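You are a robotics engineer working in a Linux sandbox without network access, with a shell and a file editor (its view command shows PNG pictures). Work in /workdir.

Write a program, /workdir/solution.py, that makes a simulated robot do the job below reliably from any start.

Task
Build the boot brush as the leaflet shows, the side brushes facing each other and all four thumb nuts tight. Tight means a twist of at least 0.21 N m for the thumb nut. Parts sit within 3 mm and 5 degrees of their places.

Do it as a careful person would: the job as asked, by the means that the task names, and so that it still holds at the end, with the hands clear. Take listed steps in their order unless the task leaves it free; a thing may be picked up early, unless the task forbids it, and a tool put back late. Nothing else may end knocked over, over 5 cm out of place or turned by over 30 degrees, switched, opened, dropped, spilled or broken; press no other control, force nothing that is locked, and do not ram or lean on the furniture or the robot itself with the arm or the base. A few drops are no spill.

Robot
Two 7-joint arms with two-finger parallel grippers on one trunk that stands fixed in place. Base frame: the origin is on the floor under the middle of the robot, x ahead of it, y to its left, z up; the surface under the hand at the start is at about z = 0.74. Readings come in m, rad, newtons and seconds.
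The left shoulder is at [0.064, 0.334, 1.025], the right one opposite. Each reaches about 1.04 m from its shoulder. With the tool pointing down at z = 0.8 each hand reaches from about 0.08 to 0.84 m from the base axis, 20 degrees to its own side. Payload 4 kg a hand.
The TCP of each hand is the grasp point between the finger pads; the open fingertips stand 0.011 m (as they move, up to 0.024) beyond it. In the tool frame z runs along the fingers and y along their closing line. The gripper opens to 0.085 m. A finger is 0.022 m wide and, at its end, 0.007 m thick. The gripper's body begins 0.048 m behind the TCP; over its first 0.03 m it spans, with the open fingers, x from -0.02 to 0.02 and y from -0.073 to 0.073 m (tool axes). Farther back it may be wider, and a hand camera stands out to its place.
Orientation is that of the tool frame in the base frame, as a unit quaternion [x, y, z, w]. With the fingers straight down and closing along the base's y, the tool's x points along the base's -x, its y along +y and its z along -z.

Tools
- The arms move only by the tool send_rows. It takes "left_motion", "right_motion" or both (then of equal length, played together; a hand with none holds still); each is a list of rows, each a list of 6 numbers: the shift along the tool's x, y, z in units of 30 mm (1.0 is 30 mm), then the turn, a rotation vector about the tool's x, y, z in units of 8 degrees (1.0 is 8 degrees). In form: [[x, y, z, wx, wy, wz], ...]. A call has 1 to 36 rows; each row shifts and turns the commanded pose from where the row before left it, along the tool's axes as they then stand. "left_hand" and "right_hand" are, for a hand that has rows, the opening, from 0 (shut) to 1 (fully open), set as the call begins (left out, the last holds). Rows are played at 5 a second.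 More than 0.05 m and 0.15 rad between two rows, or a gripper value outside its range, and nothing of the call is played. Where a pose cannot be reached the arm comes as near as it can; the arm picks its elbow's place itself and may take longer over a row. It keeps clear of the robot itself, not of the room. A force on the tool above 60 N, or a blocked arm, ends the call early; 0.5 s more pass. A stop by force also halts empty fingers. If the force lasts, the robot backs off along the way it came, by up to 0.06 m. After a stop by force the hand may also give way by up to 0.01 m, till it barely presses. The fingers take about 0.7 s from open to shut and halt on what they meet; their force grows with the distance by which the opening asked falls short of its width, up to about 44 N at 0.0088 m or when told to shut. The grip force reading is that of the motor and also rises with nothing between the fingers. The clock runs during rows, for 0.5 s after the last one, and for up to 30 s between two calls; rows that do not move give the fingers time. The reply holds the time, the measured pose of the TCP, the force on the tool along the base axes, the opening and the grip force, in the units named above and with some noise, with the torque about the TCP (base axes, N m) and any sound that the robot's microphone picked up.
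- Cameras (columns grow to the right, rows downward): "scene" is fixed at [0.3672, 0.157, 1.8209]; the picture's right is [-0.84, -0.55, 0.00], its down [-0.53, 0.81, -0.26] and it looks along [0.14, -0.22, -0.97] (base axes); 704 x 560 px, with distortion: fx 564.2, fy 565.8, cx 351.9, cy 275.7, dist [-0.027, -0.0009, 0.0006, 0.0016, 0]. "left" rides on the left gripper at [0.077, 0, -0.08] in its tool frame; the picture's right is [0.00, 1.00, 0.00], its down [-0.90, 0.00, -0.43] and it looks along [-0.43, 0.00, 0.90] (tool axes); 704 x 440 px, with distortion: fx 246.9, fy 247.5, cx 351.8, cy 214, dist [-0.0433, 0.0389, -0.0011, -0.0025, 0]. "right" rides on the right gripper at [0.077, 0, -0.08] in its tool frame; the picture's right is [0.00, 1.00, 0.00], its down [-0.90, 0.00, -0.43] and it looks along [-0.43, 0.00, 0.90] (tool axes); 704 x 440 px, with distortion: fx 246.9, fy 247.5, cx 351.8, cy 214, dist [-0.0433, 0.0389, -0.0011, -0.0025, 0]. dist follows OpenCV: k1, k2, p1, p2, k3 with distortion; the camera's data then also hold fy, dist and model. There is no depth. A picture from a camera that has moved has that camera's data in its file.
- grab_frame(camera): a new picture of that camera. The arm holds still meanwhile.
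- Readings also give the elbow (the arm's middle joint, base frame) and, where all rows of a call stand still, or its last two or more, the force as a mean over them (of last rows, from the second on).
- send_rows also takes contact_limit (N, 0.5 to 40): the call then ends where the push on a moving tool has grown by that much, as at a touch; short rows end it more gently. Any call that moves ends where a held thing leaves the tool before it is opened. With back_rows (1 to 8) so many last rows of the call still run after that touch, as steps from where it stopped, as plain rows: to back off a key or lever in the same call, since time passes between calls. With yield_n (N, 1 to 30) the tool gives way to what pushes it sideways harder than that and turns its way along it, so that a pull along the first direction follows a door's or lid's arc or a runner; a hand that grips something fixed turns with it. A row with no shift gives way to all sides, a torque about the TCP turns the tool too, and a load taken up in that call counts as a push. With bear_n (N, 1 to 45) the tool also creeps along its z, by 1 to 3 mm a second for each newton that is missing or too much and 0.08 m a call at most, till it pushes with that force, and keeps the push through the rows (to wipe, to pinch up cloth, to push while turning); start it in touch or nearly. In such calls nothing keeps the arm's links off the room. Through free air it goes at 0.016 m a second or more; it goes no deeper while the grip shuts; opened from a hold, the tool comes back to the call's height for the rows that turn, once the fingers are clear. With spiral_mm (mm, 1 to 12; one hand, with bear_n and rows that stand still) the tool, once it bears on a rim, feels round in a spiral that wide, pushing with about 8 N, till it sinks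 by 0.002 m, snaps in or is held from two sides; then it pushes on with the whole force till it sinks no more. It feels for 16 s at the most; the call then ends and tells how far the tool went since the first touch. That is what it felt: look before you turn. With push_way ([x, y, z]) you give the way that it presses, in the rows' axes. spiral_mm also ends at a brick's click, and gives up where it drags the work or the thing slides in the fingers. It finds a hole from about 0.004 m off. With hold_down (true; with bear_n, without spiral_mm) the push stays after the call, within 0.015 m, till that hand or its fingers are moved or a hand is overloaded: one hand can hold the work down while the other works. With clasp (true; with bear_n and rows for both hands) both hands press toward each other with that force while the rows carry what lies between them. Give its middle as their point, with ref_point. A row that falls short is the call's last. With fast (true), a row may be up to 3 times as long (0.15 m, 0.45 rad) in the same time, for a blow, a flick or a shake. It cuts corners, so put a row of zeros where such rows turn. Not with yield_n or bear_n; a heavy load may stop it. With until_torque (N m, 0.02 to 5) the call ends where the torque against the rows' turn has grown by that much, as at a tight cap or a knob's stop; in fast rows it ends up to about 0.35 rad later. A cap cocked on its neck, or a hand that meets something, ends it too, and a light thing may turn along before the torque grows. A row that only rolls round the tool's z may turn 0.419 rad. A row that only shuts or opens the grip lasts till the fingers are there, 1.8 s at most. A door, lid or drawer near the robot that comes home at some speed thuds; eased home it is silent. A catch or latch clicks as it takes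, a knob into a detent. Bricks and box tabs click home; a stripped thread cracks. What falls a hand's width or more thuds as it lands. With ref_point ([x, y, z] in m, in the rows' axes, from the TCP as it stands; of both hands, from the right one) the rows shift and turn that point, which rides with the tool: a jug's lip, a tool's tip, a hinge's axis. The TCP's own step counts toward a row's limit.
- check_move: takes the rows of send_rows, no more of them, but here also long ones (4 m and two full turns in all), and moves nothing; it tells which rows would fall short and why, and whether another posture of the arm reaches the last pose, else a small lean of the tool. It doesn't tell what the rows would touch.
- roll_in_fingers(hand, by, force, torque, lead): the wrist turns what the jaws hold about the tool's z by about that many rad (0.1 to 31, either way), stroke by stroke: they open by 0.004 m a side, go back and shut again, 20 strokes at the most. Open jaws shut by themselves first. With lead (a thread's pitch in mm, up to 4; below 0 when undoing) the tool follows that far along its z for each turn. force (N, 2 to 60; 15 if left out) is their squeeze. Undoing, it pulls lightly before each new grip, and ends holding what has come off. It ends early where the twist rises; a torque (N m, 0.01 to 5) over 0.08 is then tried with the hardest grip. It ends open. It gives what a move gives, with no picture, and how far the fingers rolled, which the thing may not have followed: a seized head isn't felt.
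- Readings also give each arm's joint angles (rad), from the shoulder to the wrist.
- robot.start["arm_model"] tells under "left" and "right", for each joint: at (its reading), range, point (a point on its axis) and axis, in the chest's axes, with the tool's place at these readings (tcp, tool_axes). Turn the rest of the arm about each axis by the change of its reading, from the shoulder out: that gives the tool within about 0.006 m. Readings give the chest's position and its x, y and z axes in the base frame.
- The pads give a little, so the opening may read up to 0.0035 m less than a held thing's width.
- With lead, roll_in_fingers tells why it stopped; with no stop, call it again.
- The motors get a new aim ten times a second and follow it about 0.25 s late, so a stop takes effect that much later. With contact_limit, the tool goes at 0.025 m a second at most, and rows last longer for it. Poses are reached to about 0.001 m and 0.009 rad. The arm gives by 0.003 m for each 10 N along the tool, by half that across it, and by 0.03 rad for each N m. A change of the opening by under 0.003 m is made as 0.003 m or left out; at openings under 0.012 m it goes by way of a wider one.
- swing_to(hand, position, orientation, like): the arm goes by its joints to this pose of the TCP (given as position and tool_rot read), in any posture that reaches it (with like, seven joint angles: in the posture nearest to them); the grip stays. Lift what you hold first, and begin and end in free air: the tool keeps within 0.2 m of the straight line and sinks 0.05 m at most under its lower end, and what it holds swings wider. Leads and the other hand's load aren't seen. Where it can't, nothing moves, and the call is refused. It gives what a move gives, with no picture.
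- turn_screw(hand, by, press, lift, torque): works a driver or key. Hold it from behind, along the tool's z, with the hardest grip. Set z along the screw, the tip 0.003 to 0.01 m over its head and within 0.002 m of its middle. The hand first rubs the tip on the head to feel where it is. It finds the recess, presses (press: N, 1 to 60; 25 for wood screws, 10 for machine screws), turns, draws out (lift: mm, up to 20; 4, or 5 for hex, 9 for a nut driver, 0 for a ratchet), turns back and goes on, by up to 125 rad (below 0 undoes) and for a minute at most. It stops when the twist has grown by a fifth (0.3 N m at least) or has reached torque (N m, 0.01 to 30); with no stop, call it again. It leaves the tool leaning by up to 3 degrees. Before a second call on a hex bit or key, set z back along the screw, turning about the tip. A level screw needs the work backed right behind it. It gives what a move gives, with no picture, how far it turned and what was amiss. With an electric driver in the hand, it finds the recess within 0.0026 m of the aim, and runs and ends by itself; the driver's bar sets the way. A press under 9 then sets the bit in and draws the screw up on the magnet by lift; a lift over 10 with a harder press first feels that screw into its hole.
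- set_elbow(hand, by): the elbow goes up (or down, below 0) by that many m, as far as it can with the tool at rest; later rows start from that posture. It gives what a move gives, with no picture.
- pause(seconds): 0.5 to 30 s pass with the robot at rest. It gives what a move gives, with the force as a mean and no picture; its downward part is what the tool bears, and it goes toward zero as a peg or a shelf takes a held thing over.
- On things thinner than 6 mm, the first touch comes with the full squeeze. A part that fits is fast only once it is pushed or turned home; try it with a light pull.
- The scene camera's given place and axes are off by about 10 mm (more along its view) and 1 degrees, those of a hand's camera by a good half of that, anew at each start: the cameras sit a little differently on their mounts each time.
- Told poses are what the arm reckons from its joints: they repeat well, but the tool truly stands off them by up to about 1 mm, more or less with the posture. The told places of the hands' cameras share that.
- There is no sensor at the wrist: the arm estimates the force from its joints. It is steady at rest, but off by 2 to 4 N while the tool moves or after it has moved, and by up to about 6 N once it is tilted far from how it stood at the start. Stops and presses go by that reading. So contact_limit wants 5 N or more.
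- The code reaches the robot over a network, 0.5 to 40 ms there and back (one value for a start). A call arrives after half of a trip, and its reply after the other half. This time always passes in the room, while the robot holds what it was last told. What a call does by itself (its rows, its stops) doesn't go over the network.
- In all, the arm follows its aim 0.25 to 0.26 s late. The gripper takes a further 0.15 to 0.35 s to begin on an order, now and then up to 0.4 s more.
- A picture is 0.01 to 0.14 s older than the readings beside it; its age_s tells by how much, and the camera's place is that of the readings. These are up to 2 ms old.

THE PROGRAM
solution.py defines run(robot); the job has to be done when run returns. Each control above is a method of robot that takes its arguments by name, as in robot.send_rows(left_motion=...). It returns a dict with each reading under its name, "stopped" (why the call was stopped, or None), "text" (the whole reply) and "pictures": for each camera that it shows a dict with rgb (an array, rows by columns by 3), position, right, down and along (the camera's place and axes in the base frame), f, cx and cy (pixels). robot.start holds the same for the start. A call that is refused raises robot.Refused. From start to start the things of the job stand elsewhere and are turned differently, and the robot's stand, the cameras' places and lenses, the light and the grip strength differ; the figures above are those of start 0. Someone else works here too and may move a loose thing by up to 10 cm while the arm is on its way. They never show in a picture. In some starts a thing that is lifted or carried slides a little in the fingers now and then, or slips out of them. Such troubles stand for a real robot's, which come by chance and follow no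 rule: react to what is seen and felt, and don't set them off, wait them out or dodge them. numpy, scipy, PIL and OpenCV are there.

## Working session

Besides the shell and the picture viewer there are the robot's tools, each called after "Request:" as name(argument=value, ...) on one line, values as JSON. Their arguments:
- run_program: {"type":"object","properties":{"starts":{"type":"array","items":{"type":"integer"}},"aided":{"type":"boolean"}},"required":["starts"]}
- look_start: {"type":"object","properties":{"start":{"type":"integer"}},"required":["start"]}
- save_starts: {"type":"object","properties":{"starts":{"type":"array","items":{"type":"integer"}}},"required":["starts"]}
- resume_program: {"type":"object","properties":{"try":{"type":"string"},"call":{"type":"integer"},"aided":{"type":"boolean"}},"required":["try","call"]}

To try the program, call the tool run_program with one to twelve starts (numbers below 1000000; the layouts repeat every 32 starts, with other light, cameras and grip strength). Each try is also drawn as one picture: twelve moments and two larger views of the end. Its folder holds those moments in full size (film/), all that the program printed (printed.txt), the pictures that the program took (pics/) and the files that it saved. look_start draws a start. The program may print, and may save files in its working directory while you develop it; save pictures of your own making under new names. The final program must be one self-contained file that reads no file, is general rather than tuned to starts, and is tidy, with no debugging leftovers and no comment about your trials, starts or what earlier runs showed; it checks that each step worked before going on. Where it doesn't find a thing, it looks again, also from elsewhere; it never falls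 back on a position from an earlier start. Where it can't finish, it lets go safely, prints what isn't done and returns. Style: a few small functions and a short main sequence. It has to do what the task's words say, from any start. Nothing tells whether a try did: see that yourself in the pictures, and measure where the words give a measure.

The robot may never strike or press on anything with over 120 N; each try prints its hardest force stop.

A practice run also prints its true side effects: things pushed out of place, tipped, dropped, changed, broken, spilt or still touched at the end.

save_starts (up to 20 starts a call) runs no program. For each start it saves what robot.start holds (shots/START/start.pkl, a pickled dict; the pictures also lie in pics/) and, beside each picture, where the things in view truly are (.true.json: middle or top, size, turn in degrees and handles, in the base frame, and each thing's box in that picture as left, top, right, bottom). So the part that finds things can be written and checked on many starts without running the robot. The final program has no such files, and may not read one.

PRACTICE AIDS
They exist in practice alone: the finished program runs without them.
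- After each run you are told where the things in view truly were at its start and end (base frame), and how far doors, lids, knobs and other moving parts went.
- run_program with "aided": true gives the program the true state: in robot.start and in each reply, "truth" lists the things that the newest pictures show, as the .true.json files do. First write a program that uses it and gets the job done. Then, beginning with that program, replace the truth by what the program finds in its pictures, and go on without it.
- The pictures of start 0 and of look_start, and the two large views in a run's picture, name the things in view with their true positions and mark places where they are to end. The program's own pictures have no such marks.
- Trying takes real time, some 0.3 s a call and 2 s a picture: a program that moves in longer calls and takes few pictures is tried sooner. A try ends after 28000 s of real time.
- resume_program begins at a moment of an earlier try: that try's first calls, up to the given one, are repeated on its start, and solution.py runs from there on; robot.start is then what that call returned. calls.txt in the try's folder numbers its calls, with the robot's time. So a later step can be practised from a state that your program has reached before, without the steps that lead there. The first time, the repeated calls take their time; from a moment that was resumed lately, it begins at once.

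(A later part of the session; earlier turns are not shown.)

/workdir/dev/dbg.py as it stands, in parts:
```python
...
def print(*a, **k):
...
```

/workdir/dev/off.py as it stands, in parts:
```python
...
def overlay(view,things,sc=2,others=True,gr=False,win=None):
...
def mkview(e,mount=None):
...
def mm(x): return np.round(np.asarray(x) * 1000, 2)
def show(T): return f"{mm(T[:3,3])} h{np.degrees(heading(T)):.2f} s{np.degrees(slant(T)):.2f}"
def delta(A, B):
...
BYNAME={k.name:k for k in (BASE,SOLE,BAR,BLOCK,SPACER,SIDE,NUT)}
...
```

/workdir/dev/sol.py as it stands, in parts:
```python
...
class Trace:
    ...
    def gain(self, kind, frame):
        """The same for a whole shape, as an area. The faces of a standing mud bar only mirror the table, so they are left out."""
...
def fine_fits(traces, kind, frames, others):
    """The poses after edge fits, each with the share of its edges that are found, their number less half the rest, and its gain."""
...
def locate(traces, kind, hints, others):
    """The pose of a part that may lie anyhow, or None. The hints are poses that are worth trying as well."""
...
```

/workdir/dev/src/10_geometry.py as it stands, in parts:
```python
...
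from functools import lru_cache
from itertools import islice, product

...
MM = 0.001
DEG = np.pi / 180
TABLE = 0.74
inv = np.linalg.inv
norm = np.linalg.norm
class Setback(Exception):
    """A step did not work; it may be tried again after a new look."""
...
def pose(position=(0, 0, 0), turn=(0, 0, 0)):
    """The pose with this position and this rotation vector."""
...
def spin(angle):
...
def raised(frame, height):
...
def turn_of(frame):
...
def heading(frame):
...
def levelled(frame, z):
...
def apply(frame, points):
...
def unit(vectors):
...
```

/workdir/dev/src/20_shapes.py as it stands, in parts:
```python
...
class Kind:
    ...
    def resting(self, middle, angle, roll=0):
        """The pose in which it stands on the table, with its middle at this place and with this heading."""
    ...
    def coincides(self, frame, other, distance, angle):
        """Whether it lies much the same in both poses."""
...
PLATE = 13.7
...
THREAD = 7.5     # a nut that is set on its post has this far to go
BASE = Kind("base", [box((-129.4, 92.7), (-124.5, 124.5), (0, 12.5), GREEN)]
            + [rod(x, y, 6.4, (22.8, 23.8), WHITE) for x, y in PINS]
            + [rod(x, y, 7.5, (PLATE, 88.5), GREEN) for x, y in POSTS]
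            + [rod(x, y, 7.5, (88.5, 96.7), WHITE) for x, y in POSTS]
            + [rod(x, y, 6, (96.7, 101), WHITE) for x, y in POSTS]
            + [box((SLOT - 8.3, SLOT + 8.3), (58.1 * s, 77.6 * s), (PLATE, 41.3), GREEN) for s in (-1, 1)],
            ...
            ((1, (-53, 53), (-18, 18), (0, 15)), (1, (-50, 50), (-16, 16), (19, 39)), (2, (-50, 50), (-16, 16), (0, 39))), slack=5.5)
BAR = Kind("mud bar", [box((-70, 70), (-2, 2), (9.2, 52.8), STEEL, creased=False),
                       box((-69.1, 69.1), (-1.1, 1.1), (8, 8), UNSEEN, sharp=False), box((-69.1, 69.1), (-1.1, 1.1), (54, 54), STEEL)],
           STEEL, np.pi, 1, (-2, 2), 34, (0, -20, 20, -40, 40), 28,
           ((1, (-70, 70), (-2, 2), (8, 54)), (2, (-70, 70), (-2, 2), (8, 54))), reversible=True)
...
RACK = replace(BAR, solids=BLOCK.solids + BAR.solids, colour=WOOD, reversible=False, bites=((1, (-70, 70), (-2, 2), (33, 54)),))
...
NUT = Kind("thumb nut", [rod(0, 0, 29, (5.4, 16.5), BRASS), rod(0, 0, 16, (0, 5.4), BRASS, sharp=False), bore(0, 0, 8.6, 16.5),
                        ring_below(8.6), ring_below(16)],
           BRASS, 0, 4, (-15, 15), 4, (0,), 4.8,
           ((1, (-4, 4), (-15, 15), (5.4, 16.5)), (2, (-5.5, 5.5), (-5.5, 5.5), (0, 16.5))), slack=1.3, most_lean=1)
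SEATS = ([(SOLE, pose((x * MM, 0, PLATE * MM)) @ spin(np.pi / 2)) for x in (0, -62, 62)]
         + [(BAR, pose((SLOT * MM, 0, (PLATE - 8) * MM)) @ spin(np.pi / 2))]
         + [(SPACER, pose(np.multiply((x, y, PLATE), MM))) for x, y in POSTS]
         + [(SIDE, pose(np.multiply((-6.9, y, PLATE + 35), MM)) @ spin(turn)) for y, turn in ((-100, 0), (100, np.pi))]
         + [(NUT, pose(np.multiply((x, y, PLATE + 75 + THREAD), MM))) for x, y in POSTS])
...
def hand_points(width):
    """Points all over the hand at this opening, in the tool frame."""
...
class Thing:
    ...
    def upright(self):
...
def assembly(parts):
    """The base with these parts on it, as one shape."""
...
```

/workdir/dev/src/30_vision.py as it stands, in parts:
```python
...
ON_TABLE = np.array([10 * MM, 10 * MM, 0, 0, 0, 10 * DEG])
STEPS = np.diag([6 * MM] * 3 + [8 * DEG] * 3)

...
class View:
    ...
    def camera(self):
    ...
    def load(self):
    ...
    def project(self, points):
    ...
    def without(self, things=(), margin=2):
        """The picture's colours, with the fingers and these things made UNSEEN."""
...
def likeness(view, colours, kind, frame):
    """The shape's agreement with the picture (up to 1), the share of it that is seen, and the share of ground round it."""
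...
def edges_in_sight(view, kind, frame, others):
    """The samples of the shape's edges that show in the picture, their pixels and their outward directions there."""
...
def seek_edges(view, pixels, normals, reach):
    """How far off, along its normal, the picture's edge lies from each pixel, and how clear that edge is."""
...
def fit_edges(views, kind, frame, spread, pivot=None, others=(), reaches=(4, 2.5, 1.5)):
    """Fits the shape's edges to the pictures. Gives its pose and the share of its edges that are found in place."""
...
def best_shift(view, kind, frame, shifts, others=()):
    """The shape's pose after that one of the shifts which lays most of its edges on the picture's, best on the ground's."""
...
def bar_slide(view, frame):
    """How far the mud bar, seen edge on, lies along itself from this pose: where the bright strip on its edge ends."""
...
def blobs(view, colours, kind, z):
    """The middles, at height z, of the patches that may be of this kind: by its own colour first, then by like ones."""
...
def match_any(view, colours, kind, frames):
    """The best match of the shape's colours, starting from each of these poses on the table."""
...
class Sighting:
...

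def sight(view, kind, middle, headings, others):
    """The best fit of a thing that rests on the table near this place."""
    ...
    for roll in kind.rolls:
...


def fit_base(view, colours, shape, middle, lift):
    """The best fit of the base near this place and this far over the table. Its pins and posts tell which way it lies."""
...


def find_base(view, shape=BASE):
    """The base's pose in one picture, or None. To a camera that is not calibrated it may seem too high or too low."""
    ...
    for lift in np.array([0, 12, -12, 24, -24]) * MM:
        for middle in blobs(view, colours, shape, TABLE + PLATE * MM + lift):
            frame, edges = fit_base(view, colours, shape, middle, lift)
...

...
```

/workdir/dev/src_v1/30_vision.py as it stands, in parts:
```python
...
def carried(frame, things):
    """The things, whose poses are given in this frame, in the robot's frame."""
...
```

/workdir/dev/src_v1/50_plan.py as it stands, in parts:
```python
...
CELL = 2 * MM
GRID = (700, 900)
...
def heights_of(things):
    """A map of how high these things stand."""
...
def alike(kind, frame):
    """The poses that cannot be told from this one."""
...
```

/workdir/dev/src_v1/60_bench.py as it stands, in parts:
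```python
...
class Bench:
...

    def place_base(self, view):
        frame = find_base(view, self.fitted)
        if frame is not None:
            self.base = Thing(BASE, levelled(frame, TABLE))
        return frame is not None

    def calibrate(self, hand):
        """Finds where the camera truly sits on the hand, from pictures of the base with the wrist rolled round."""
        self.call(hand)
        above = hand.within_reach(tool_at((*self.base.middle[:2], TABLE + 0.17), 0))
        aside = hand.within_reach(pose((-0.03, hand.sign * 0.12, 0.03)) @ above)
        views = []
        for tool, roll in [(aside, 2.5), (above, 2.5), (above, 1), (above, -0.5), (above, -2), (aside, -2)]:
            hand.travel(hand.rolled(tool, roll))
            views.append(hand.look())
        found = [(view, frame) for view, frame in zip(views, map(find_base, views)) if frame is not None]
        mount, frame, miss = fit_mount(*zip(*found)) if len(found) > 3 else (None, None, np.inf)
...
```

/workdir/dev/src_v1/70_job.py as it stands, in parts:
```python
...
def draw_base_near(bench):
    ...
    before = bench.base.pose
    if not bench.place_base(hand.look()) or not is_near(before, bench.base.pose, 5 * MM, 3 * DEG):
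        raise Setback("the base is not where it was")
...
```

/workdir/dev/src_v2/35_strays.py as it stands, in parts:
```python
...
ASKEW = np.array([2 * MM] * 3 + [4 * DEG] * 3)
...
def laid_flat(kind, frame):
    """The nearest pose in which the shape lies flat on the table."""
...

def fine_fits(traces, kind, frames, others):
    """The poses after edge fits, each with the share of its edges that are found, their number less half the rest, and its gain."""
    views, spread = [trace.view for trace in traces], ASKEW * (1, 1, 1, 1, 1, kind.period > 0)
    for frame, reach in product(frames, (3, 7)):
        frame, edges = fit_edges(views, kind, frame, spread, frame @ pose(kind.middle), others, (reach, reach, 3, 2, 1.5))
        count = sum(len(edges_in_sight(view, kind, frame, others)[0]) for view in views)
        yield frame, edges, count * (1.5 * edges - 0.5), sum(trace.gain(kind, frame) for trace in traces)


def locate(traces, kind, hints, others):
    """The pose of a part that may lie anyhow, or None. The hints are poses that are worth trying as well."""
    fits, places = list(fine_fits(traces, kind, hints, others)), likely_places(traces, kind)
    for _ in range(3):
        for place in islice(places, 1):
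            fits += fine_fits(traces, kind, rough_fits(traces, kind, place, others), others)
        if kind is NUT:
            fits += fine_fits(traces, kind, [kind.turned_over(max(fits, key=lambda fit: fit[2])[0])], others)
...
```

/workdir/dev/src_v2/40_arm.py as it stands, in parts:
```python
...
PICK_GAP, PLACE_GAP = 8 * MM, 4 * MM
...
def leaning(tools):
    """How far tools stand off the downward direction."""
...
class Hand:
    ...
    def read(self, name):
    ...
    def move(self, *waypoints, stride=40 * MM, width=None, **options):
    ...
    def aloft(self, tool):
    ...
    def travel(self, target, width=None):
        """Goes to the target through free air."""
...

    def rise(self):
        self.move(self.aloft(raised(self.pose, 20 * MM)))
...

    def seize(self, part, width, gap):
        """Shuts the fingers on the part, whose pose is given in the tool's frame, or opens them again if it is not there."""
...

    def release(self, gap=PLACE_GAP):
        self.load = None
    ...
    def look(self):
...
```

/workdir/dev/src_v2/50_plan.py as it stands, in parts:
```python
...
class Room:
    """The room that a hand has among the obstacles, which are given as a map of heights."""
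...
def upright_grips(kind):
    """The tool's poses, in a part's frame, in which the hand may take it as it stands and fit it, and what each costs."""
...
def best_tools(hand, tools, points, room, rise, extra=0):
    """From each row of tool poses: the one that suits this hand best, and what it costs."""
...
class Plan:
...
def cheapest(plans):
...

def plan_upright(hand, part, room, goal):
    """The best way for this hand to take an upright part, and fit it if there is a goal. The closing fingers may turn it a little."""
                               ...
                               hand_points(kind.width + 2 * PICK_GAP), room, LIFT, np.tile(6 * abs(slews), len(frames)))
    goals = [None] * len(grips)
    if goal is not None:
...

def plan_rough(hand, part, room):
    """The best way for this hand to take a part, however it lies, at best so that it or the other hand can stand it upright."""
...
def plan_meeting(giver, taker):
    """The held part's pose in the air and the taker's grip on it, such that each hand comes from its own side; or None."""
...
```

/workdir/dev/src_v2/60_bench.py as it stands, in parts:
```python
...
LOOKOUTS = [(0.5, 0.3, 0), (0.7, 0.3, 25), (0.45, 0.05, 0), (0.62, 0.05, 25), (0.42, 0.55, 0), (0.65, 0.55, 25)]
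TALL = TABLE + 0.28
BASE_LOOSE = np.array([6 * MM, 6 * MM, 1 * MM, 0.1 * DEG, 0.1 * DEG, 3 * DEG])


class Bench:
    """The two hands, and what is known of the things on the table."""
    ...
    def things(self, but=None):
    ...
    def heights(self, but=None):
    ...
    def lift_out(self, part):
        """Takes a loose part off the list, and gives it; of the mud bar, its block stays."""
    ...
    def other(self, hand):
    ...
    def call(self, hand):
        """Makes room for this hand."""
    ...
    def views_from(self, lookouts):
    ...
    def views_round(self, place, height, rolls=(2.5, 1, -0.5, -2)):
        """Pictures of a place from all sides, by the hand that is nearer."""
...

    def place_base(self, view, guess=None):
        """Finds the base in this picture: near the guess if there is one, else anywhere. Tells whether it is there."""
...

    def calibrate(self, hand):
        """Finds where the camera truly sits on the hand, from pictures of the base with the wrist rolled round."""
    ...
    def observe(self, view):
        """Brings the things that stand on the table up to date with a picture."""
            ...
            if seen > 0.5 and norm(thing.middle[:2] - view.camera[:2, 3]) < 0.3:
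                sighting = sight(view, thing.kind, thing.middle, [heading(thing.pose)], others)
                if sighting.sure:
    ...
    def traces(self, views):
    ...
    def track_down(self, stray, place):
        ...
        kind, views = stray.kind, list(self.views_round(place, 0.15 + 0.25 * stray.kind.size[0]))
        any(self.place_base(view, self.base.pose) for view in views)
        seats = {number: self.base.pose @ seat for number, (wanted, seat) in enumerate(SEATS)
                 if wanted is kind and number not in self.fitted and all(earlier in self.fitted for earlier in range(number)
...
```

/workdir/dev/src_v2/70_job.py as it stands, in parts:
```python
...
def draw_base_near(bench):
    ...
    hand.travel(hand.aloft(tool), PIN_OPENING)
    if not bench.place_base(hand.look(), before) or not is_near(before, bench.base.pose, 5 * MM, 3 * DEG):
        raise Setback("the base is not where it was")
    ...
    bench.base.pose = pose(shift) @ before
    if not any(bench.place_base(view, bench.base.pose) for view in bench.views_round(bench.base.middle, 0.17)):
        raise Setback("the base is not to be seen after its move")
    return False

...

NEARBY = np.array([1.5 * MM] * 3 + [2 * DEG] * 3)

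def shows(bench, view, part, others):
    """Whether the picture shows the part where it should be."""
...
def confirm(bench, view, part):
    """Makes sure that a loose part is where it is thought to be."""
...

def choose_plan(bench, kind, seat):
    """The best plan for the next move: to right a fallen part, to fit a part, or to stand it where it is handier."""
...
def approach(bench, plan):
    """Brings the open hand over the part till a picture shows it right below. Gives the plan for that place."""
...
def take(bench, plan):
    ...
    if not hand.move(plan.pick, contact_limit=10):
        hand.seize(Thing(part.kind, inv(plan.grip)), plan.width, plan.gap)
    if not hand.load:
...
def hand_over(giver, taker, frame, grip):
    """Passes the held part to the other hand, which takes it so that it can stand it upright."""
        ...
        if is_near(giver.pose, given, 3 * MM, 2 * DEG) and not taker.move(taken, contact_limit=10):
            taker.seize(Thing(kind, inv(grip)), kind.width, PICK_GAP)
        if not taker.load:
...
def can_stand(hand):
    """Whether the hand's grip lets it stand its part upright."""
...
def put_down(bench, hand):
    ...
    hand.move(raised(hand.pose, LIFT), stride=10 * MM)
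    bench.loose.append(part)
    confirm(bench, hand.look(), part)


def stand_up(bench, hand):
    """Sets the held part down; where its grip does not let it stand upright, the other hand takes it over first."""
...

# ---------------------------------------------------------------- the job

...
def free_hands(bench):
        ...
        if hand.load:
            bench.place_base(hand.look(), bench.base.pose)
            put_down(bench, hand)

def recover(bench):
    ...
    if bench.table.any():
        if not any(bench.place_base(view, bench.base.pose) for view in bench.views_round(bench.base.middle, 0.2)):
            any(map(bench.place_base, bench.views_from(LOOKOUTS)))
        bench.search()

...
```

View /workdir/dev/o.png

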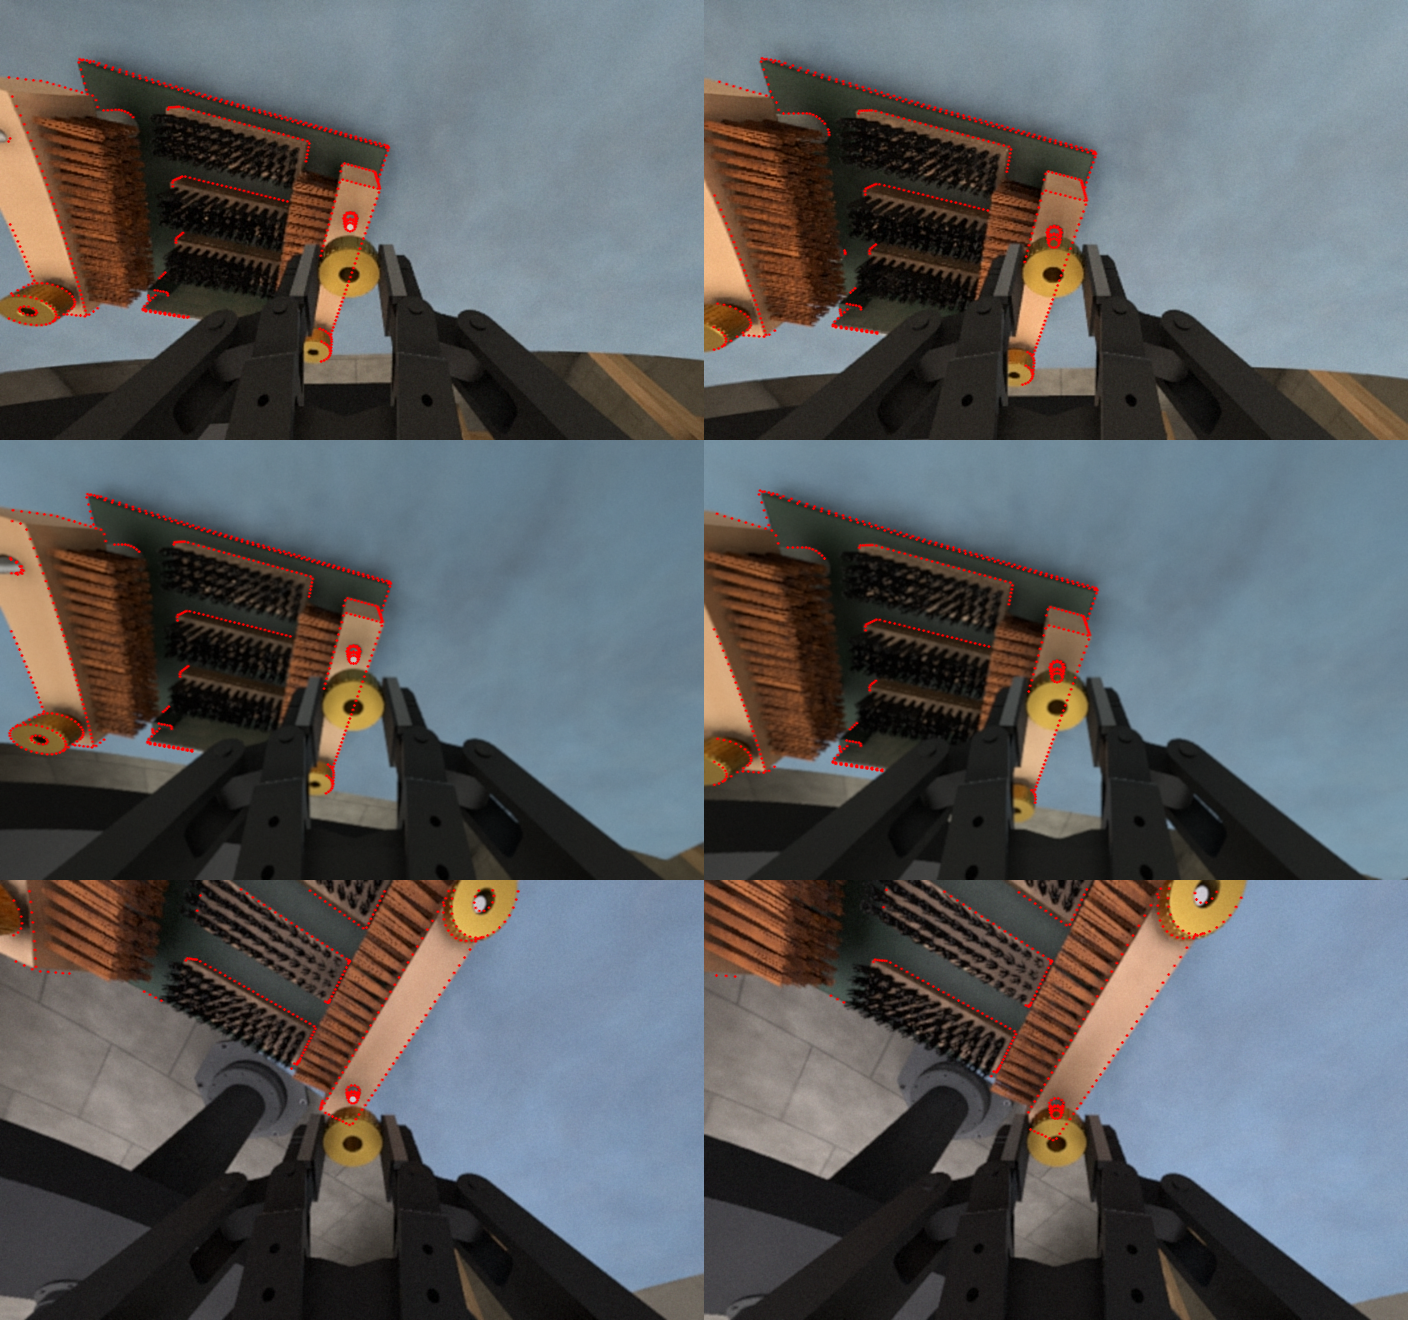

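```bash
cd /workdir; cat > dev/ed.py <<'E'
def sub(f,a,b,n=1):
    p='/workdir/dev/src/'+f; s=open(p).read(); assert s.count(a)>=1,(f,a); assert n==0 or s.count(a)==n,(f,a,s.count(a)); open(p,'w').write(s.replace(a,b))
def between(f,a,b,new):
    p='/workdir/dev/src/'+f; s=open(p).read(); i=s.index(a); j=s.index(b,i) if b else len(s); open(p,'w').write(s[:i]+new+s[j:])
E
cd dev; python3 - <<'E'
from ed import *
sub('30_vision.py','''def find_base(view, shape=BASE):''','''def find_base(view, shape=BASE, hints=()):''')
sub('30_vision.py','''for middle in blobs(view, colours, shape, TABLE + PLATE * MM + lift):''','''for middle in [*hints, *blobs(view, colours, shape, TABLE + PLATE * MM + lift)]:''')
sub('30_vision.py','''def fit_base(view,''','''def fit_nearby(view, shape, frame, shifts, pivot, others):
    """The best of the edge fits that start from the base's pose, shifted these ways."""
    return max((fit_edges([view], shape, pose((x, y, 0)) @ frame, BASE_ROUGH, pivot, others, (5, 3, 1.5)) for x, y in shifts),
               key=lambda fit: fit[1])


def fit_base(view,''')
sub('30_vision.py','''STEPS = np''','''BASE_ROUGH = np.array([2.5 * MM, 2.5 * MM, 1 * MM, 0.1 * DEG, 0.1 * DEG, 1 * DEG])
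BASE_FINE = np.array([1 * MM, 1 * MM, 0.7 * MM, 0.1 * DEG, 0.1 * DEG, 0.3 * DEG])
STEPS = np''')
# arm
sub('40_arm.py','''    def rise(self):''','''    def settle(self, target):
        """Goes to a target close by, and again while it stands beside it, as the joints do not follow the smallest steps."""
        for _ in range(4):
            self.move(target)
            if norm(self.pose[:2, 3] - target[:2, 3]) < 0.5 * MM:
                break

    def rise(self):''')
between('40_arm.py','    def seize(','    def release(','''    def seize(self, kind, grip, tool, width, gap):
        """Shuts the fingers on the part that has this grip at this tool pose, or opens them again if it is not there."""
        self.grip(0)
        if abs(self.width - width) < 2.5 * MM:
            self.load = Thing(kind, pose((inv(self.pose) @ tool)[:3, 3] * (1, 0, 1)) @ inv(grip))
        else:
            self.grip(max(width, self.width) + 2 * gap)

''')
# plan
sub('50_plan.py','''def plan_upright(hand, part, room, goal):''','''def plan_seat(hand, kind, grips, room, goal):
    """For each grip: that one of the poses like the goal to which this hand brings the part best, and what it costs."""
    tools, costs = best_tools(hand, kind.alike(goal)[None] @ grips[:, None], hand_points(kind.width + 2 * PLACE_GAP), room,
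                              (kind.entry + 11) * MM)
    return tools @ inv(grips), np.where(leaning(grips) < kind.most_lean * DEG, costs, np.inf)


def plan_upright(hand, part, room, goal):''')
between('50_plan.py','    goals = [None] * len(grips)','def plan_rough(','''    goals, placing = ([None] * len(grips), 0) if goal is None else plan_seat(hand, kind, grips, room, goal)
    return cheapest(Plan(hand, part, grip, pick, kind.width, PICK_GAP, cost, goal)
                    for grip, pick, cost, goal in zip(grips, picks, costs + taking + placing, goals))


''')
# bench
sub('60_bench.py','''BASE_LOOSE = np.array([6 * MM, 6 * MM, 1 * MM, 0.1 * DEG, 0.1 * DEG, 3 * DEG])
''','')
between('60_bench.py','    def place_base(','    def calibrate(','''    def place_base(self, view):
        """Finds the base in this picture: near where it was, else anywhere. Tells whether it is there."""
        shape, frame, edges = assembly(self.fitted.values()), None, 0
        if self.base:
            frame, edges = fit_nearby(view, shape, self.base.pose, product((0, -6 * MM, 6 * MM), repeat=2), None, self.loose)
        if edges < 0.65:
            frame = find_base(view, shape, [self.base.middle] if self.base else [])
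        if frame is not None:
            self.base = Thing(BASE, levelled(frame, TABLE))
        return frame is not None

    def seek_base(self):
        if not any(map(self.place_base, chain(self.views_round(self.base.middle, 0.2), self.views_from(LOOKOUTS)))):
            raise Setback("the base is nowhere to be seen")

''')
sub('10_geometry.py','import islice','import chain, islice')
sub('60_bench.py','''        any(self.place_base(view, self.base.pose) for view in views)
''','')
# job
sub('70_job.py','bench.place_base(hand.look(), before)','bench.place_base(hand.look())')
sub('70_job.py','''    if not any(bench.place_base(view, bench.base.pose) for view in bench.views_round(bench.base.middle, 0.17)):
        raise Setback("the base is not to be seen after its move")
''','''    bench.seek_base()
''')
sub('70_job.py','hand.seize(Thing(part.kind, inv(plan.grip)), plan.width, plan.gap)','hand.seize(part.kind, plan.grip, plan.pick, plan.width, plan.gap)')
sub('70_job.py','taker.seize(Thing(kind, inv(grip)), kind.width, PICK_GAP)','taker.seize(kind, grip, giver.pose @ giver.load.pose @ grip, kind.width, PICK_GAP)')
sub('70_job.py','''    bench.loose.append(part)
    confirm(''','''    bench.loose.append(part)
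    hand.rise()
    confirm(''')
between('70_job.py','def stand_up(','# ---------------------------------------------------------------- the job','''def regrip(bench, hand):
    """Has the other hand take the held part over if this one cannot stand it upright. Gives the hand that holds it then."""
    meeting = None if can_stand(hand) else plan_meeting(hand, bench.other(hand))
    if meeting:
        hand_over(hand, bench.other(hand), *meeting)
    return bench.other(hand) if meeting else hand


# ---------------------------------------------------------------- fitting parts

IN_HAND = np.array([1.5 * MM, 0.5 * MM, 1.5 * MM, 0.3 * DEG, 0.3 * DEG, 0.5 * DEG])
ON_POST = np.array([0.5 * MM, 0.5 * MM, 5 * MM, 0, 0, 0])
CLOSE_BY = np.array([(0, 0), (3, 0), (-3, 0), (0, 3), (0, -3)]) * MM
TURNS = [(0.35, 15)] * 4 + [(0.3, 60), (0.25, 60)]      # twist and squeeze; weak fingers slip short of the first twist
PITCH = 1.25


def steadied(view, kind, frame, before):
    """The pose of a small part without a slight shift along the line of sight, which one picture cannot tell."""
    shift, ray = apply(frame, kind.middle) - apply(before, kind.middle), unit(apply(before, kind.middle) - view.camera[:3, 3])
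    along = (shift @ ray) * ray
    return pose(-along) @ frame if norm(along) < 3.5 * MM and norm(shift - along) < 1.3 * MM else frame


def check_load(view):
    """Finds how the part truly sits in the fingers; it may have slid along their faces."""
    kind, before = view.hand.load.kind, view.load[0].pose
    if kind is BAR:
        frame = before @ pose((bar_slide(view, before), 0, 0))
    else:
        slides = [view.tool[:3, :3] @ (x * MM, 0, z * MM) for x, z in product(np.arange(-9, 9.1, 0.6), repeat=2)]
        frame, edges = fit_edges([view], kind, best_shift(view, kind, before, slides), IN_HAND, view.tool, reaches=(2, 1.5))
        if 0 < edges < 0.4:
            raise Setback(f"the {kind.name} does not sit in the fingers as it should")
    view.hand.load.pose = inv(view.tool) @ (frame if kind.period else steadied(view, kind, frame, before))


def refit_base(bench, view, number):
    """The base's pose as this picture shows it, near this seat above all."""
    parts, others = [part for other, part in bench.fitted.items() if other != number], bench.loose + view.load
    pivot = pose((bench.base.pose @ SEATS[number][1])[:3, 3])
    base, edges = fit_nearby(view, assembly(parts), bench.base.pose, CLOSE_BY, pivot, others)
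    if edges < 0.5:
        raise Setback("the base is not where it was")
    bench.base.pose = levelled(base, TABLE)
    return fit_edges([view], BASE, base, BASE_FINE, pivot, carried(base, parts) + others, (2.5, 1.5))[0]


def aim(bench, hand, number, seat):
    """Fits the held part and the base to one picture. Gives the tool's pose that has the part on its seat."""
    view = hand.look()
    check_load(view)
    return refit_base(bench, view, number) @ seat @ inv(hand.load.pose)


def press_home(hand, target):
    """Lowers the held part onto its pins, posts or slots. Tells whether they took it; if not, it is drawn back."""
    kind = hand.load.kind
    above = raised(target, (kind.entry + 8) * MM)
    hand.settle(above)
    hand.move(raised(target, -10 * MM), stride=3 * MM, contact_limit=8 if kind is NUT else 16)
    return hand.pose[2, 3] - target[2, 3] < kind.slack * MM or bool(hand.move(above, stride=3 * MM, contact_limit=10))


def insert(bench, hand, number, goal):
    """Puts the held part on its seat, trying a little to either side if it lands on top, and makes sure that it stays there."""
    kind, seat = SEATS[number]
    seat = min(kind.alike(seat), key=lambda frame: norm(turn_of(inv(bench.base.pose @ frame) @ goal)))
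    hand.travel(hand.aloft(raised(bench.base.pose @ seat @ inv(hand.load.pose), (kind.entry + 28) * MM)))
    target = aim(bench, hand, number, seat)
    for aside in (0,) if kind is BAR else (0, -1.5 * MM, 1.5 * MM, -3.5 * MM, 3.5 * MM):
        hand.travel(raised(target, (kind.entry + 28) * MM))
        target = aim(bench, hand, number, seat)
        if press_home(hand, pose(aside * unit(target[:3, 0] * (1, 1, 0))) @ target):
            break
    else:
        raise Setback(f"the {kind.name} does not go home")
    part = Thing(kind, target @ hand.load.pose)
    hand.release()
    hand.rise()
    if not shows(bench, hand.look(), part, bench.things()):
        bench.strays.append(part)
        raise Setback(f"the {kind.name} is not seen on its seat")
    bench.fitted[number] = Thing(kind, seat)


def nut_height(bench, hand, number):
    """Looks at a nut on its post. Gives its pose as this hand sees it, and how far it has yet to go down."""
    view, nut, seat = hand.look(), bench.fitted[number], SEATS[number][1]
    base = refit_base(bench, view, number)
    others = carried(base, [part for part in bench.fitted.values() if part is not nut])
    frame, edges = max((fit_edges([view], NUT, raised(base @ seat, -share * THREAD * MM), ON_POST, others=others, reaches=(3, 1.5))
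                        for share in (0, 0.5, 1)), key=lambda fit: fit[1])
    if edges < 0.45:
        bench.strays.append(Thing(NUT, base @ bench.fitted.pop(number).pose))
        raise Setback("a thumb nut is not seen on its post")
    nut.pose = raised(seat, (inv(base @ seat) @ frame)[2, 3])
    return frame[:3, 3], nut.pose[2, 3] - seat[2, 3] + THREAD * MM


def nut_grip(bench, number):
    """The nearest hand that reaches a nut on its post, and its pose round the nut."""
    nut, (grips, costs) = bench.base.pose @ bench.fitted[number].pose, upright_grips(NUT)
    for hand in sorted(bench.hands, key=lambda hand: norm(hand.pose[:3, 3] - nut[:3, 3])):
        (frame,), (cost,) = plan_seat(hand, NUT, grips[[costs.argmin()]], Room(heights_of([bench.base])), nut)
        if cost < np.inf:
            return hand, frame @ grips[costs.argmin()]
    raise Setback("a thumb nut is out of reach")


def tighten(bench, number):
    """Turns a nut down its post till the twist has risen. Tells whether it has, with the nut down on the side brush."""
    place, (hand, tool) = (bench.base.pose @ bench.fitted[number].pose)[:3, 3], nut_grip(bench, number)
    bench.call(hand)
    hand.travel(raised(tool, 33 * MM), NUT.width + 2 * PLACE_GAP)
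    tool = pose(nut_height(bench, hand, number)[0] - place) @ tool
    if hand.move(tool, contact_limit=10):
        raise Setback("the fingers did not get down round the thumb nut")
    for twist, squeeze in TURNS:
        hand.reading = hand.robot.roll_in_fingers(hand=hand.side, by=31, force=squeeze, torque=twist, lead=PITCH)
        if hand.reading["stopped"]:
            break
    risen = "twist" in (hand.reading["stopped"] or "")
    hand.move(raised(hand.pose, 36 * MM))
    return nut_height(bench, hand, number)[1] < 2.5 * MM and risen


def deliver(bench, hand, number):
    """Sets a part down to be taken afresh. The mud bar may topple there, so it goes straight to its seat if the grip allows."""
    kind, seat = SEATS[number]
    if kind is BAR and hand.load.kind is BAR and can_stand(hand):
        (goal,), (cost,) = plan_seat(hand, BAR, inv(hand.load.pose)[None], Room(bench.heights()), bench.base.pose @ seat)
        if cost < np.inf:
            bench.call(hand)
            return insert(bench, hand, number, goal)
    put_down(bench, hand)


def fit_part(bench, number):
    """Makes the next move toward having a part fast on this seat. Tells whether it is."""
    kind, seat = SEATS[number]
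    if number in bench.fitted:
        return kind is not NUT or tighten(bench, number)
    plan = approach(bench, choose_plan(bench, kind, seat))
    take(bench, plan)
    if plan.goal is None:
        deliver(bench, regrip(bench, plan.hand), number)
    else:
        insert(bench, plan.hand, number, plan.goal)
    return False


''')
sub('70_job.py','''            bench.place_base(hand.look(), bench.base.pose)
''','')
sub('70_job.py','''        if not any(bench.place_base(view, bench.base.pose) for view in bench.views_round(bench.base.middle, 0.2)):
            any(map(bench.place_base, bench.views_from(LOOKOUTS)))
''','''        bench.seek_base()
''')
E
bash build.sh; cat > t7.py <<'E'
from off import *
L=pickle.load(open('/workdir/runs/024_start280/views.pkl','rb'))
def bench_of(st,e):
    b=Bench.__new__(Bench); b.base=Thing(BASE,st['base']); b.fitted={n:Thing(BYNAME[k],p) for n,(k,p) in st['fitted'].items()}
    b.loose=[Thing(BYNAME.get(k,RACK),p) for k,p in st['loose']]; b.strays=[]; b.hands=[]; b.table=np.ones(GRID,bool); b.foreign=np.zeros(GRID,bool)
    b.table[:int(.335/CELL)]=False
    return b
f=spin(np.radians(60.2))@pose(turn=(np.pi/2,0,0)); f[:3,3]=np.array([0.537,0.130,0.742])-apply(f,BAR.middle)
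seen=set()
for k,e in enumerate(L[:180]):
    st=e['note'].get('track')
    if st and st['first']==k:
        V=[mkview(x) for x in L[k:k+4]]; b=bench_of(st,e)
        r=locate(b.traces(V),BAR,[st['pose']],b.things())
        print(k,mm(st['place']),None if r is None else (mm(apply(r,BAR.middle)-apply(f,BAR.middle)),show(r)))
for k in (52,53,59,60,86,87):
    v=mkview(L[k]); fr,ed=fit_edges([v],BAR,f,NEARBY,f@pose(BAR.middle),[],(4,2.5,1.5)); print(k,ed,delta(f@pose(BAR.middle),fr@pose(BAR.middle)))
E
OMP_NUM_THREADS=1 python3 t7.py
```

```text
41 [551.58  60.58 874.72] (array([ 341.15, -158.98,   50.46]), '[856.17 -12.01 778.69] h34.64 s63.64')
55 [560. 120. 763.] (array([ 0.8 , -1.12,  0.  ]), '[510.9  144.29 742.  ] h60.19 s90.00')
62 [539.36 127.98 742.  ] None
78 [544.99 135.43 757.93] None
82 [615.6   -7.01 779.26] (array([ 0.76, -0.26,  0.  ]), '[510.91 145.23 742.  ] h60.01 s90.00')
89 [538.92 129.19 742.  ] None
105 [544.7  135.34 758.2 ] None
109 [611.44  -3.   781.56] (array([ 1.41, -0.68,  0.  ]), '[511.49 144.69 742.  ] h-119.73 s90.00')
114 [538.92 129.19 742.  ] None
130 [544.67 135.47 758.01] None
134 [615.61  -6.86 780.26] (array([ 0.67, -0.19,  0.  ]), '[510.78 145.24 742.  ] h60.17 s90.00')
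139 [538.92 129.19 742.  ] None
155 [544.81 135.71 757.96] None
159 [611.7   -5.88 780.46] (array([ 1.26, -0.36,  0.  ]), '[511.35 145.03 742.  ] h60.23 s90.00')
164 [538.92 129.19 742.  ] None
52 0.6558441558441559 [ 3.47 -4.88 -1.23] [-3.88 -0.68  1.21]
53 0.7207792207792207 [-0.08 -2.31 -1.14] [-2.4  -0.32 -2.57]
59 0.5882352941176471 [ 0.35 -2.4  -0.1 ] [ 1.04 -0.67 -2.39]
60 0.675 [-0.26 -3.    0.34] [ 0.37 -0.44 -2.4 ]
86 0.5798319327731093 [-0.19 -2.41 -0.07] [ 0.55 -0.69 -1.8 ]
87 0.6416666666666667 [-0.03 -2.69  0.03] [ 0.69 -0.71 -2.49]
```

```bash
cd /workdir/dev; cat > t8.py <<'E'
exec(open('t7.py').read().split('seen=set()')[0])
k=62; st=L[k]['note']['track']; V=[mkview(x) for x in L[k:k+4]]; b=bench_of(st,L[k]); T=b.traces(V)
for fr,ed,sup,g in fine_fits(T,BAR,[f,st['pose']],b.things()): print(show(fr),Thing(BAR,fr).foot,ed,sup,g*1e4,delta(f@pose(BAR.middle),fr@pose(BAR.middle)))
print([t.gain(BAR,f)*1e4 for t in T])
cv2.imwrite('o.png',np.vstack([np.hstack([overlay(v,[Thing(BAR,f)],1) for v in V[:2]]),np.hstack([PAL[t.colours] for t in T[:2]])])[...,::-1])
for v in V+[mkview(L[60])]:
    e,p,n=edges_in_sight(v,BAR,f,[]); o,w=seek_edges(v,p,n,3); sc=norm(apply(f,e[:,:3])-v.camera[:3,3],axis=1)/v.focal[0]*1e3
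    key=np.round(e[:,:3]*1e3,1); G={}
    for q,d,oo,nn,pp,s in zip(key,e[:,3:6],o,n,p,sc):
        out=np.sign(nn@(pp-v.project(apply(f,BAR.middle)[None])[0]))
        G.setdefault(tuple(np.where(abs(d)>.5,99,q)),[]).append(oo*out*s)
    print({tuple(float(x) for x in a):(len(x),round(float(np.median(x)),1)) for a,x in G.items() if len(x)>3})
E
OMP_NUM_THREADS=1 python3 t8.py
```

```text
[509.36 145.36 734.12] h60.16 s80.82 -0.006405632684727158 0.8079710144927537 392.99999999999994 481.7530199004241 [-0.43 -2.93 -1.01] [-9.18 -0.03 -0.02]
[509.36 145.36 734.12] h60.16 s80.85 -0.006417743168369405 0.8007246376811594 387.00000000000006 481.75808240580653 [-0.43 -2.95 -1.01] [-9.15 -0.04 -0.03]
[510.84 144.34 744.37] h60.22 s99.54 -0.006459715298536395 0.7880434782608695 376.49999999999994 476.1624903099426 [-0.54 -2.77  0.75] [9.54 0.03 0.08]
[509.37 145.34 734.13] h60.17 s80.82 -0.00640776377526997 0.8043478260869565 390.0 481.68117072727364 [-0.43 -2.93 -1.  ] [-9.18 -0.03 -0.02]
[np.float64(118.87517549679079), np.float64(120.94707360059788), np.float64(117.60170567520052), np.float64(120.02608908974281)]
{(99.0, -2.0, 9.2): (32, -1.3), (-70.0, -2.0, 99.0): (12, 1.2), (99.0, 2.0, 52.8): (32, -0.9), (70.0, 2.0, 99.0): (12, -0.8), (99.0, 1.1, 54.0): (31, -1.6)}
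{(99.0, -2.0, 52.8): (32, -1.0), (-70.0, -2.0, 99.0): (12, 1.0), (99.0, 2.0, 9.2): (32, -1.5), (70.0, 2.0, 99.0): (12, -0.5), (99.0, -1.1, 54.0): (31, -2.1), (99.0, 1.1, 54.0): (31, -1.7)}
{(99.0, -2.0, 52.8): (32, -0.7), (99.0, 2.0, 9.2): (32, -1.4), (70.0, 2.0, 99.0): (12, 0.1), (-70.0, 2.0, 99.0): (12, 0.5), (99.0, -1.1, 54.0): (31, -1.6), (99.0, 1.1, 54.0): (31, -1.0)}
{(99.0, -2.0, 9.2): (32, -0.8), (70.0, -2.0, 99.0): (12, -0.0), (99.0, 2.0, 52.8): (32, -1.2), (-70.0, 2.0, 99.0): (12, 0.4), (99.0, 1.1, 54.0): (31, -1.9)}
{(70.0, -2.0, 99.0): (12, -0.1), (99.0, 2.0, 52.8): (32, -0.3), (99.0, 2.0, 9.2): (32, -1.2), (-70.0, 2.0, 99.0): (12, 0.1), (99.0, 1.1, 54.0): (31, -1.3)}
```

```bash
cd /workdir/dev; python3 - <<'E'
from ed import *
sub('20_shapes.py','(9.2, 52.8)','(10, 52)')
between('35_strays.py','def fine_fits(','def locate(','''def fine_fits(traces, kind, frames, others):
    """The poses after edge fits, each with the share of its edges that are found, their number less half the rest, and its gain."""
    def fitted(start, spread, pivot, reach):
        frame, edges = fit_edges(views, kind, start, spread, pivot, others, (reach, reach, 3, 2, 1.5))
        count = sum(len(edges_in_sight(view, kind, frame, others)[0]) for view in views)
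        return frame, edges, count * (1.5 * edges - 0.5), sum(trace.gain(kind, frame) for trace in traces)

    views = [trace.view for trace in traces]
    for start, reach in product(frames, (3, 7)):
        yield (fit := fitted(start, ASKEW * (1, 1, 1, 1, 1, kind.period > 0), start @ pose(kind.middle), reach))
        flat = laid_flat(kind, fit[0])
        if kind.coincides(fit[0], flat, 6 * MM, 15 * DEG):
            yield fitted(flat, ON_TABLE, pose(apply(flat, kind.middle)), 3)


''')
between('30_vision.py','def sight(','def fit_nearby(','''def sight(view, kind, middle, headings, others, known=()):
    """The best fit of a thing that rests on the table near this place, or near a pose in which it is known."""
    colours, sightings = view.without(others), []
    matches = [match_any(view, colours, kind, [kind.resting(middle, angle, roll) for angle in headings]) for roll in kind.rolls]
    for frame in [*known, *matches]:
        frame, edges = fit_edges([view], kind, frame, ON_TABLE * (1, 1, 1, 1, 1, kind.period > 0), others=others)
        sightings.append(Sighting(frame, edges, *likeness(view, colours, kind, frame)))
    return max(sightings, key=lambda sighting: sighting.edges + sighting.colour)


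''')
sub('60_bench.py','[heading(thing.pose)], others)','[heading(thing.pose)], others, [thing.pose])')
between('70_job.py','NEARBY = ','def choose_plan(','''def seen_at(view, part, spread, others):
    """The part's pose as the picture shows it, or None if it is not about where it should be."""
    frame, edges = fit_edges([view], part.kind, part.pose, spread, pose(part.middle), others)
    return frame if edges > 0.45 and part.kind.coincides(frame, part.pose, 4 * MM, 6 * DEG) else None


def confirm(bench, view, part):
    """Makes sure that a loose part is where it is thought to be."""
    bench.observe(view)
    if part in bench.loose:
        frame = seen_at(view, part, ON_TABLE / 5, bench.things(but=part))
        if frame is None:
            bench.strays.append(bench.lift_out(part))
        else:
            part.pose = frame
    if part not in bench.loose:
        raise Setback(f"the {part.kind.name} is not where it should be")


''')
sub('70_job.py','if not shows(bench, hand.look(), part, bench.things()):','if seen_at(hand.look(), part, ON_SEAT, bench.things()) is None:')
sub('70_job.py','ON_POST = ','ON_SEAT = np.array([1.5 * MM] * 3 + [2 * DEG] * 3)\nON_POST = ')
E
bash build.sh; sed -i 's/NEARBY,f@pose(BAR.middle)/ON_TABLE\/5,pose(apply(f,BAR.middle))/' t7.py; OMP_NUM_THREADS=1 python3 t7.py
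```

```text
41 [551.58  60.58 874.72] (array([ 323.42, -121.69,   50.5 ]), '[862.87  27.1  767.97] h-54.08 s37.69')
55 [560. 120. 763.] (array([-0.22, -0.65,  0.  ]), '[509.9  144.79 742.  ] h60.14 s90.00')
62 [539.36 127.98 742.  ] (array([-0.48, -0.38,  0.  ]), '[563.39 114.15 742.  ] h-119.94 s90.00')
78 [544.99 135.43 757.93] (array([-0.44, -0.35,  0.  ]), '[509.68 145.08 742.  ] h60.14 s90.00')
82 [615.6   -7.01 779.26] (array([0.5 , 0.01, 0.  ]), '[510.62 145.46 742.  ] h60.11 s90.00')
89 [538.92 129.19 742.  ] (array([-0.16, -0.3 ,  0.  ]), '[509.96 145.13 742.  ] h60.14 s90.00')
105 [544.7  135.34 758.2 ] (array([-0.48, -0.33,  0.  ]), '[509.61 145.06 742.  ] h60.22 s90.00')
109 [611.44  -3.   781.56] (array([ 0.46, -0.01,  0.  ]), '[510.6  145.47 742.  ] h60.05 s90.00')
114 [538.92 129.19 742.  ] (array([ 0.16, -0.72,  0.  ]), '[510.25 144.67 742.  ] h60.23 s90.00')
130 [544.67 135.47 758.01] (array([-0.35, -0.39,  0.  ]), '[563.59 114.27 742.  ] h-119.65 s90.00')
134 [615.61  -6.86 780.26] (array([ 0.49, -0.04,  0.  ]), '[510.61 145.4  742.  ] h60.13 s90.00')
139 [538.92 129.19 742.  ] (array([ 0.07, -0.71,  0.  ]), '[563.98 113.9  742.  ] h-119.78 s90.00')
155 [544.81 135.71 757.96] (array([-0.36, -0.3 ,  0.  ]), '[509.74 145.09 742.  ] h-119.78 s90.00')
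159 [611.7   -5.88 780.46] (array([ 0.4 , -0.03,  0.  ]), '[564.28 114.53 742.  ] h-119.87 s90.00')
164 [538.92 129.19 742.  ] (array([ 0.17, -0.65,  0.  ]), '[564.08 113.95 742.  ] h-119.78 s90.00')
52 0.9155844155844156 [1.13 0.   0.34] [ 0.   -0.19 -0.  ]
53 1.0 [-0.12  0.    0.21] [ 0.   -0.28 -0.  ]
59 0.9590163934426229 [0.33 0.   0.19] [ 0.   -0.35 -0.  ]
60 0.9590163934426229 [-0.1   0.    0.41] [ 0.   -0.23 -0.  ]
86 0.9590163934426229 [-0.1   0.    0.32] [ 0.   -0.36 -0.  ]
87 0.9590163934426229 [0.03 0.   0.15] [ 0.   -0.31 -0.  ]
```

```bash
cd /workdir/dev; ls -lt *.py | head -50; ls /workdir/runs | cut -c1-3 | uniq -c
```

```text
-rw-r--r-- 1 agent agent  1052 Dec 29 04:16 t7.py
-rw-r--r-- 1 agent agent 90826 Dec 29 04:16 sol.py
-rw-r--r-- 1 agent agent   988 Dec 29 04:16 t8.py
-rw-r--r-- 1 agent agent   329 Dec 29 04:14 ed.py
-rw-r--r-- 1 agent agent   475 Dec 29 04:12 t1.py
-rw-r--r-- 1 agent agent  2777 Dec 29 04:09 t6.py
-rw-r--r-- 1 agent agent  1327 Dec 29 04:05 t5.py
-rw-r--r-- 1 agent agent   659 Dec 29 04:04 t3.py
-rw-r--r-- 1 agent agent  1023 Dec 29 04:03 t4.py
-rw-r--r-- 1 agent agent   887 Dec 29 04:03 t2.py
-rw-r--r-- 1 agent agent  1214 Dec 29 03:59 t65.py
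-rw-r--r-- 1 agent agent  1388 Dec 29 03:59 t64.py
-rw-r--r-- 1 agent agent  1220 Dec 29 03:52 e8.py
-rw-r--r-- 1 agent agent   982 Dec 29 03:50 e7.py
-rw-r--r-- 1 agent agent  1113 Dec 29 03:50 s256.py
-rw-r--r-- 1 agent agent  1287 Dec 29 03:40 e6.py
-rw-r--r-- 1 agent agent   761 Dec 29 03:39 t63.py
-rw-r--r-- 1 agent agent   375 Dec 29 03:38 t62.py
-rw-r--r-- 1 agent agent  1028 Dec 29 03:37 t61.py
-rw-r--r-- 1 agent agent   935 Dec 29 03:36 t60.py
-rw-r--r-- 1 agent agent  6060 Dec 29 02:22 trace.py
-rw-r--r-- 1 agent agent  2102 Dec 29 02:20 t28.py
-rw-r--r-- 1 agent agent  1058 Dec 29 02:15 t53.py
-rw-r--r-- 1 agent agent  1117 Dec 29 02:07 t52.py
-rw-r--r-- 1 agent agent  2158 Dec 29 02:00 t51.py
-rw-r--r-- 1 agent agent  1068 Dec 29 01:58 t50.py
-rw-r--r-- 1 agent agent   811 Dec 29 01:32 t48.py
-rw-r--r-- 1 agent agent  6116 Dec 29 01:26 fall.py
-rw-r--r-- 1 agent agent   494 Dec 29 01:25 t47.py
-rw-r--r-- 1 agent agent   179 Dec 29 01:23 bad46.py
-rw-r--r-- 1 agent agent  2894 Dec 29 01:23 t46.py
-rw-r--r-- 1 agent agent   823 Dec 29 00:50 t45.py
-rw-r--r-- 1 agent agent  1056 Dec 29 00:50 t44.py
-rw-r--r-- 1 agent agent   521 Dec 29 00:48 t43.py
-rw-r--r-- 1 agent agent  1090 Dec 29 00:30 stub.py
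-rw-r--r-- 1 agent agent  2106 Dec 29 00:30 drop.py
-rw-r--r-- 1 agent agent   807 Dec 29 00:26 t42.py
-rw-r--r-- 1 agent agent  1167 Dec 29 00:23 t41.py
-rw-r--r-- 1 agent agent   455 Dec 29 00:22 t40.py
-rw-r--r-- 1 agent agent   399 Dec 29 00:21 t39.py
-rw-r--r-- 1 agent agent   218 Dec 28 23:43 t38.py
-rw-r--r-- 1 agent agent   155 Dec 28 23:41 short.py
-rw-r--r-- 1 agent agent   929 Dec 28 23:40 t37.py
-rw-r--r-- 1 agent agent   708 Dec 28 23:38 t36.py
-rw-r--r-- 1 agent agent   671 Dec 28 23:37 t35.py
-rw-r--r-- 1 agent agent  1437 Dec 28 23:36 t34.py
-rw-r--r-- 1 agent agent  1619 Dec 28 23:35 t33.py
-rw-r--r-- 1 agent agent  1721 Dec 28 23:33 t32.py
-rw-r--r-- 1 agent agent   685 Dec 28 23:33 t31.py
-rw-r--r-- 1 agent agent   814 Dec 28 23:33 mkset.py
      1 003
      1 004
      1 005
      1 006
      1 007
      1 008
      1 009
      1 010
      1 011
      1 012
      1 013
      1 014
      1 015
      1 016
      1 017
      1 018
      6 019
     12 020
     12 021
     12 022
     12 023
     12 024
      1 025
      1 026
      1 027
```

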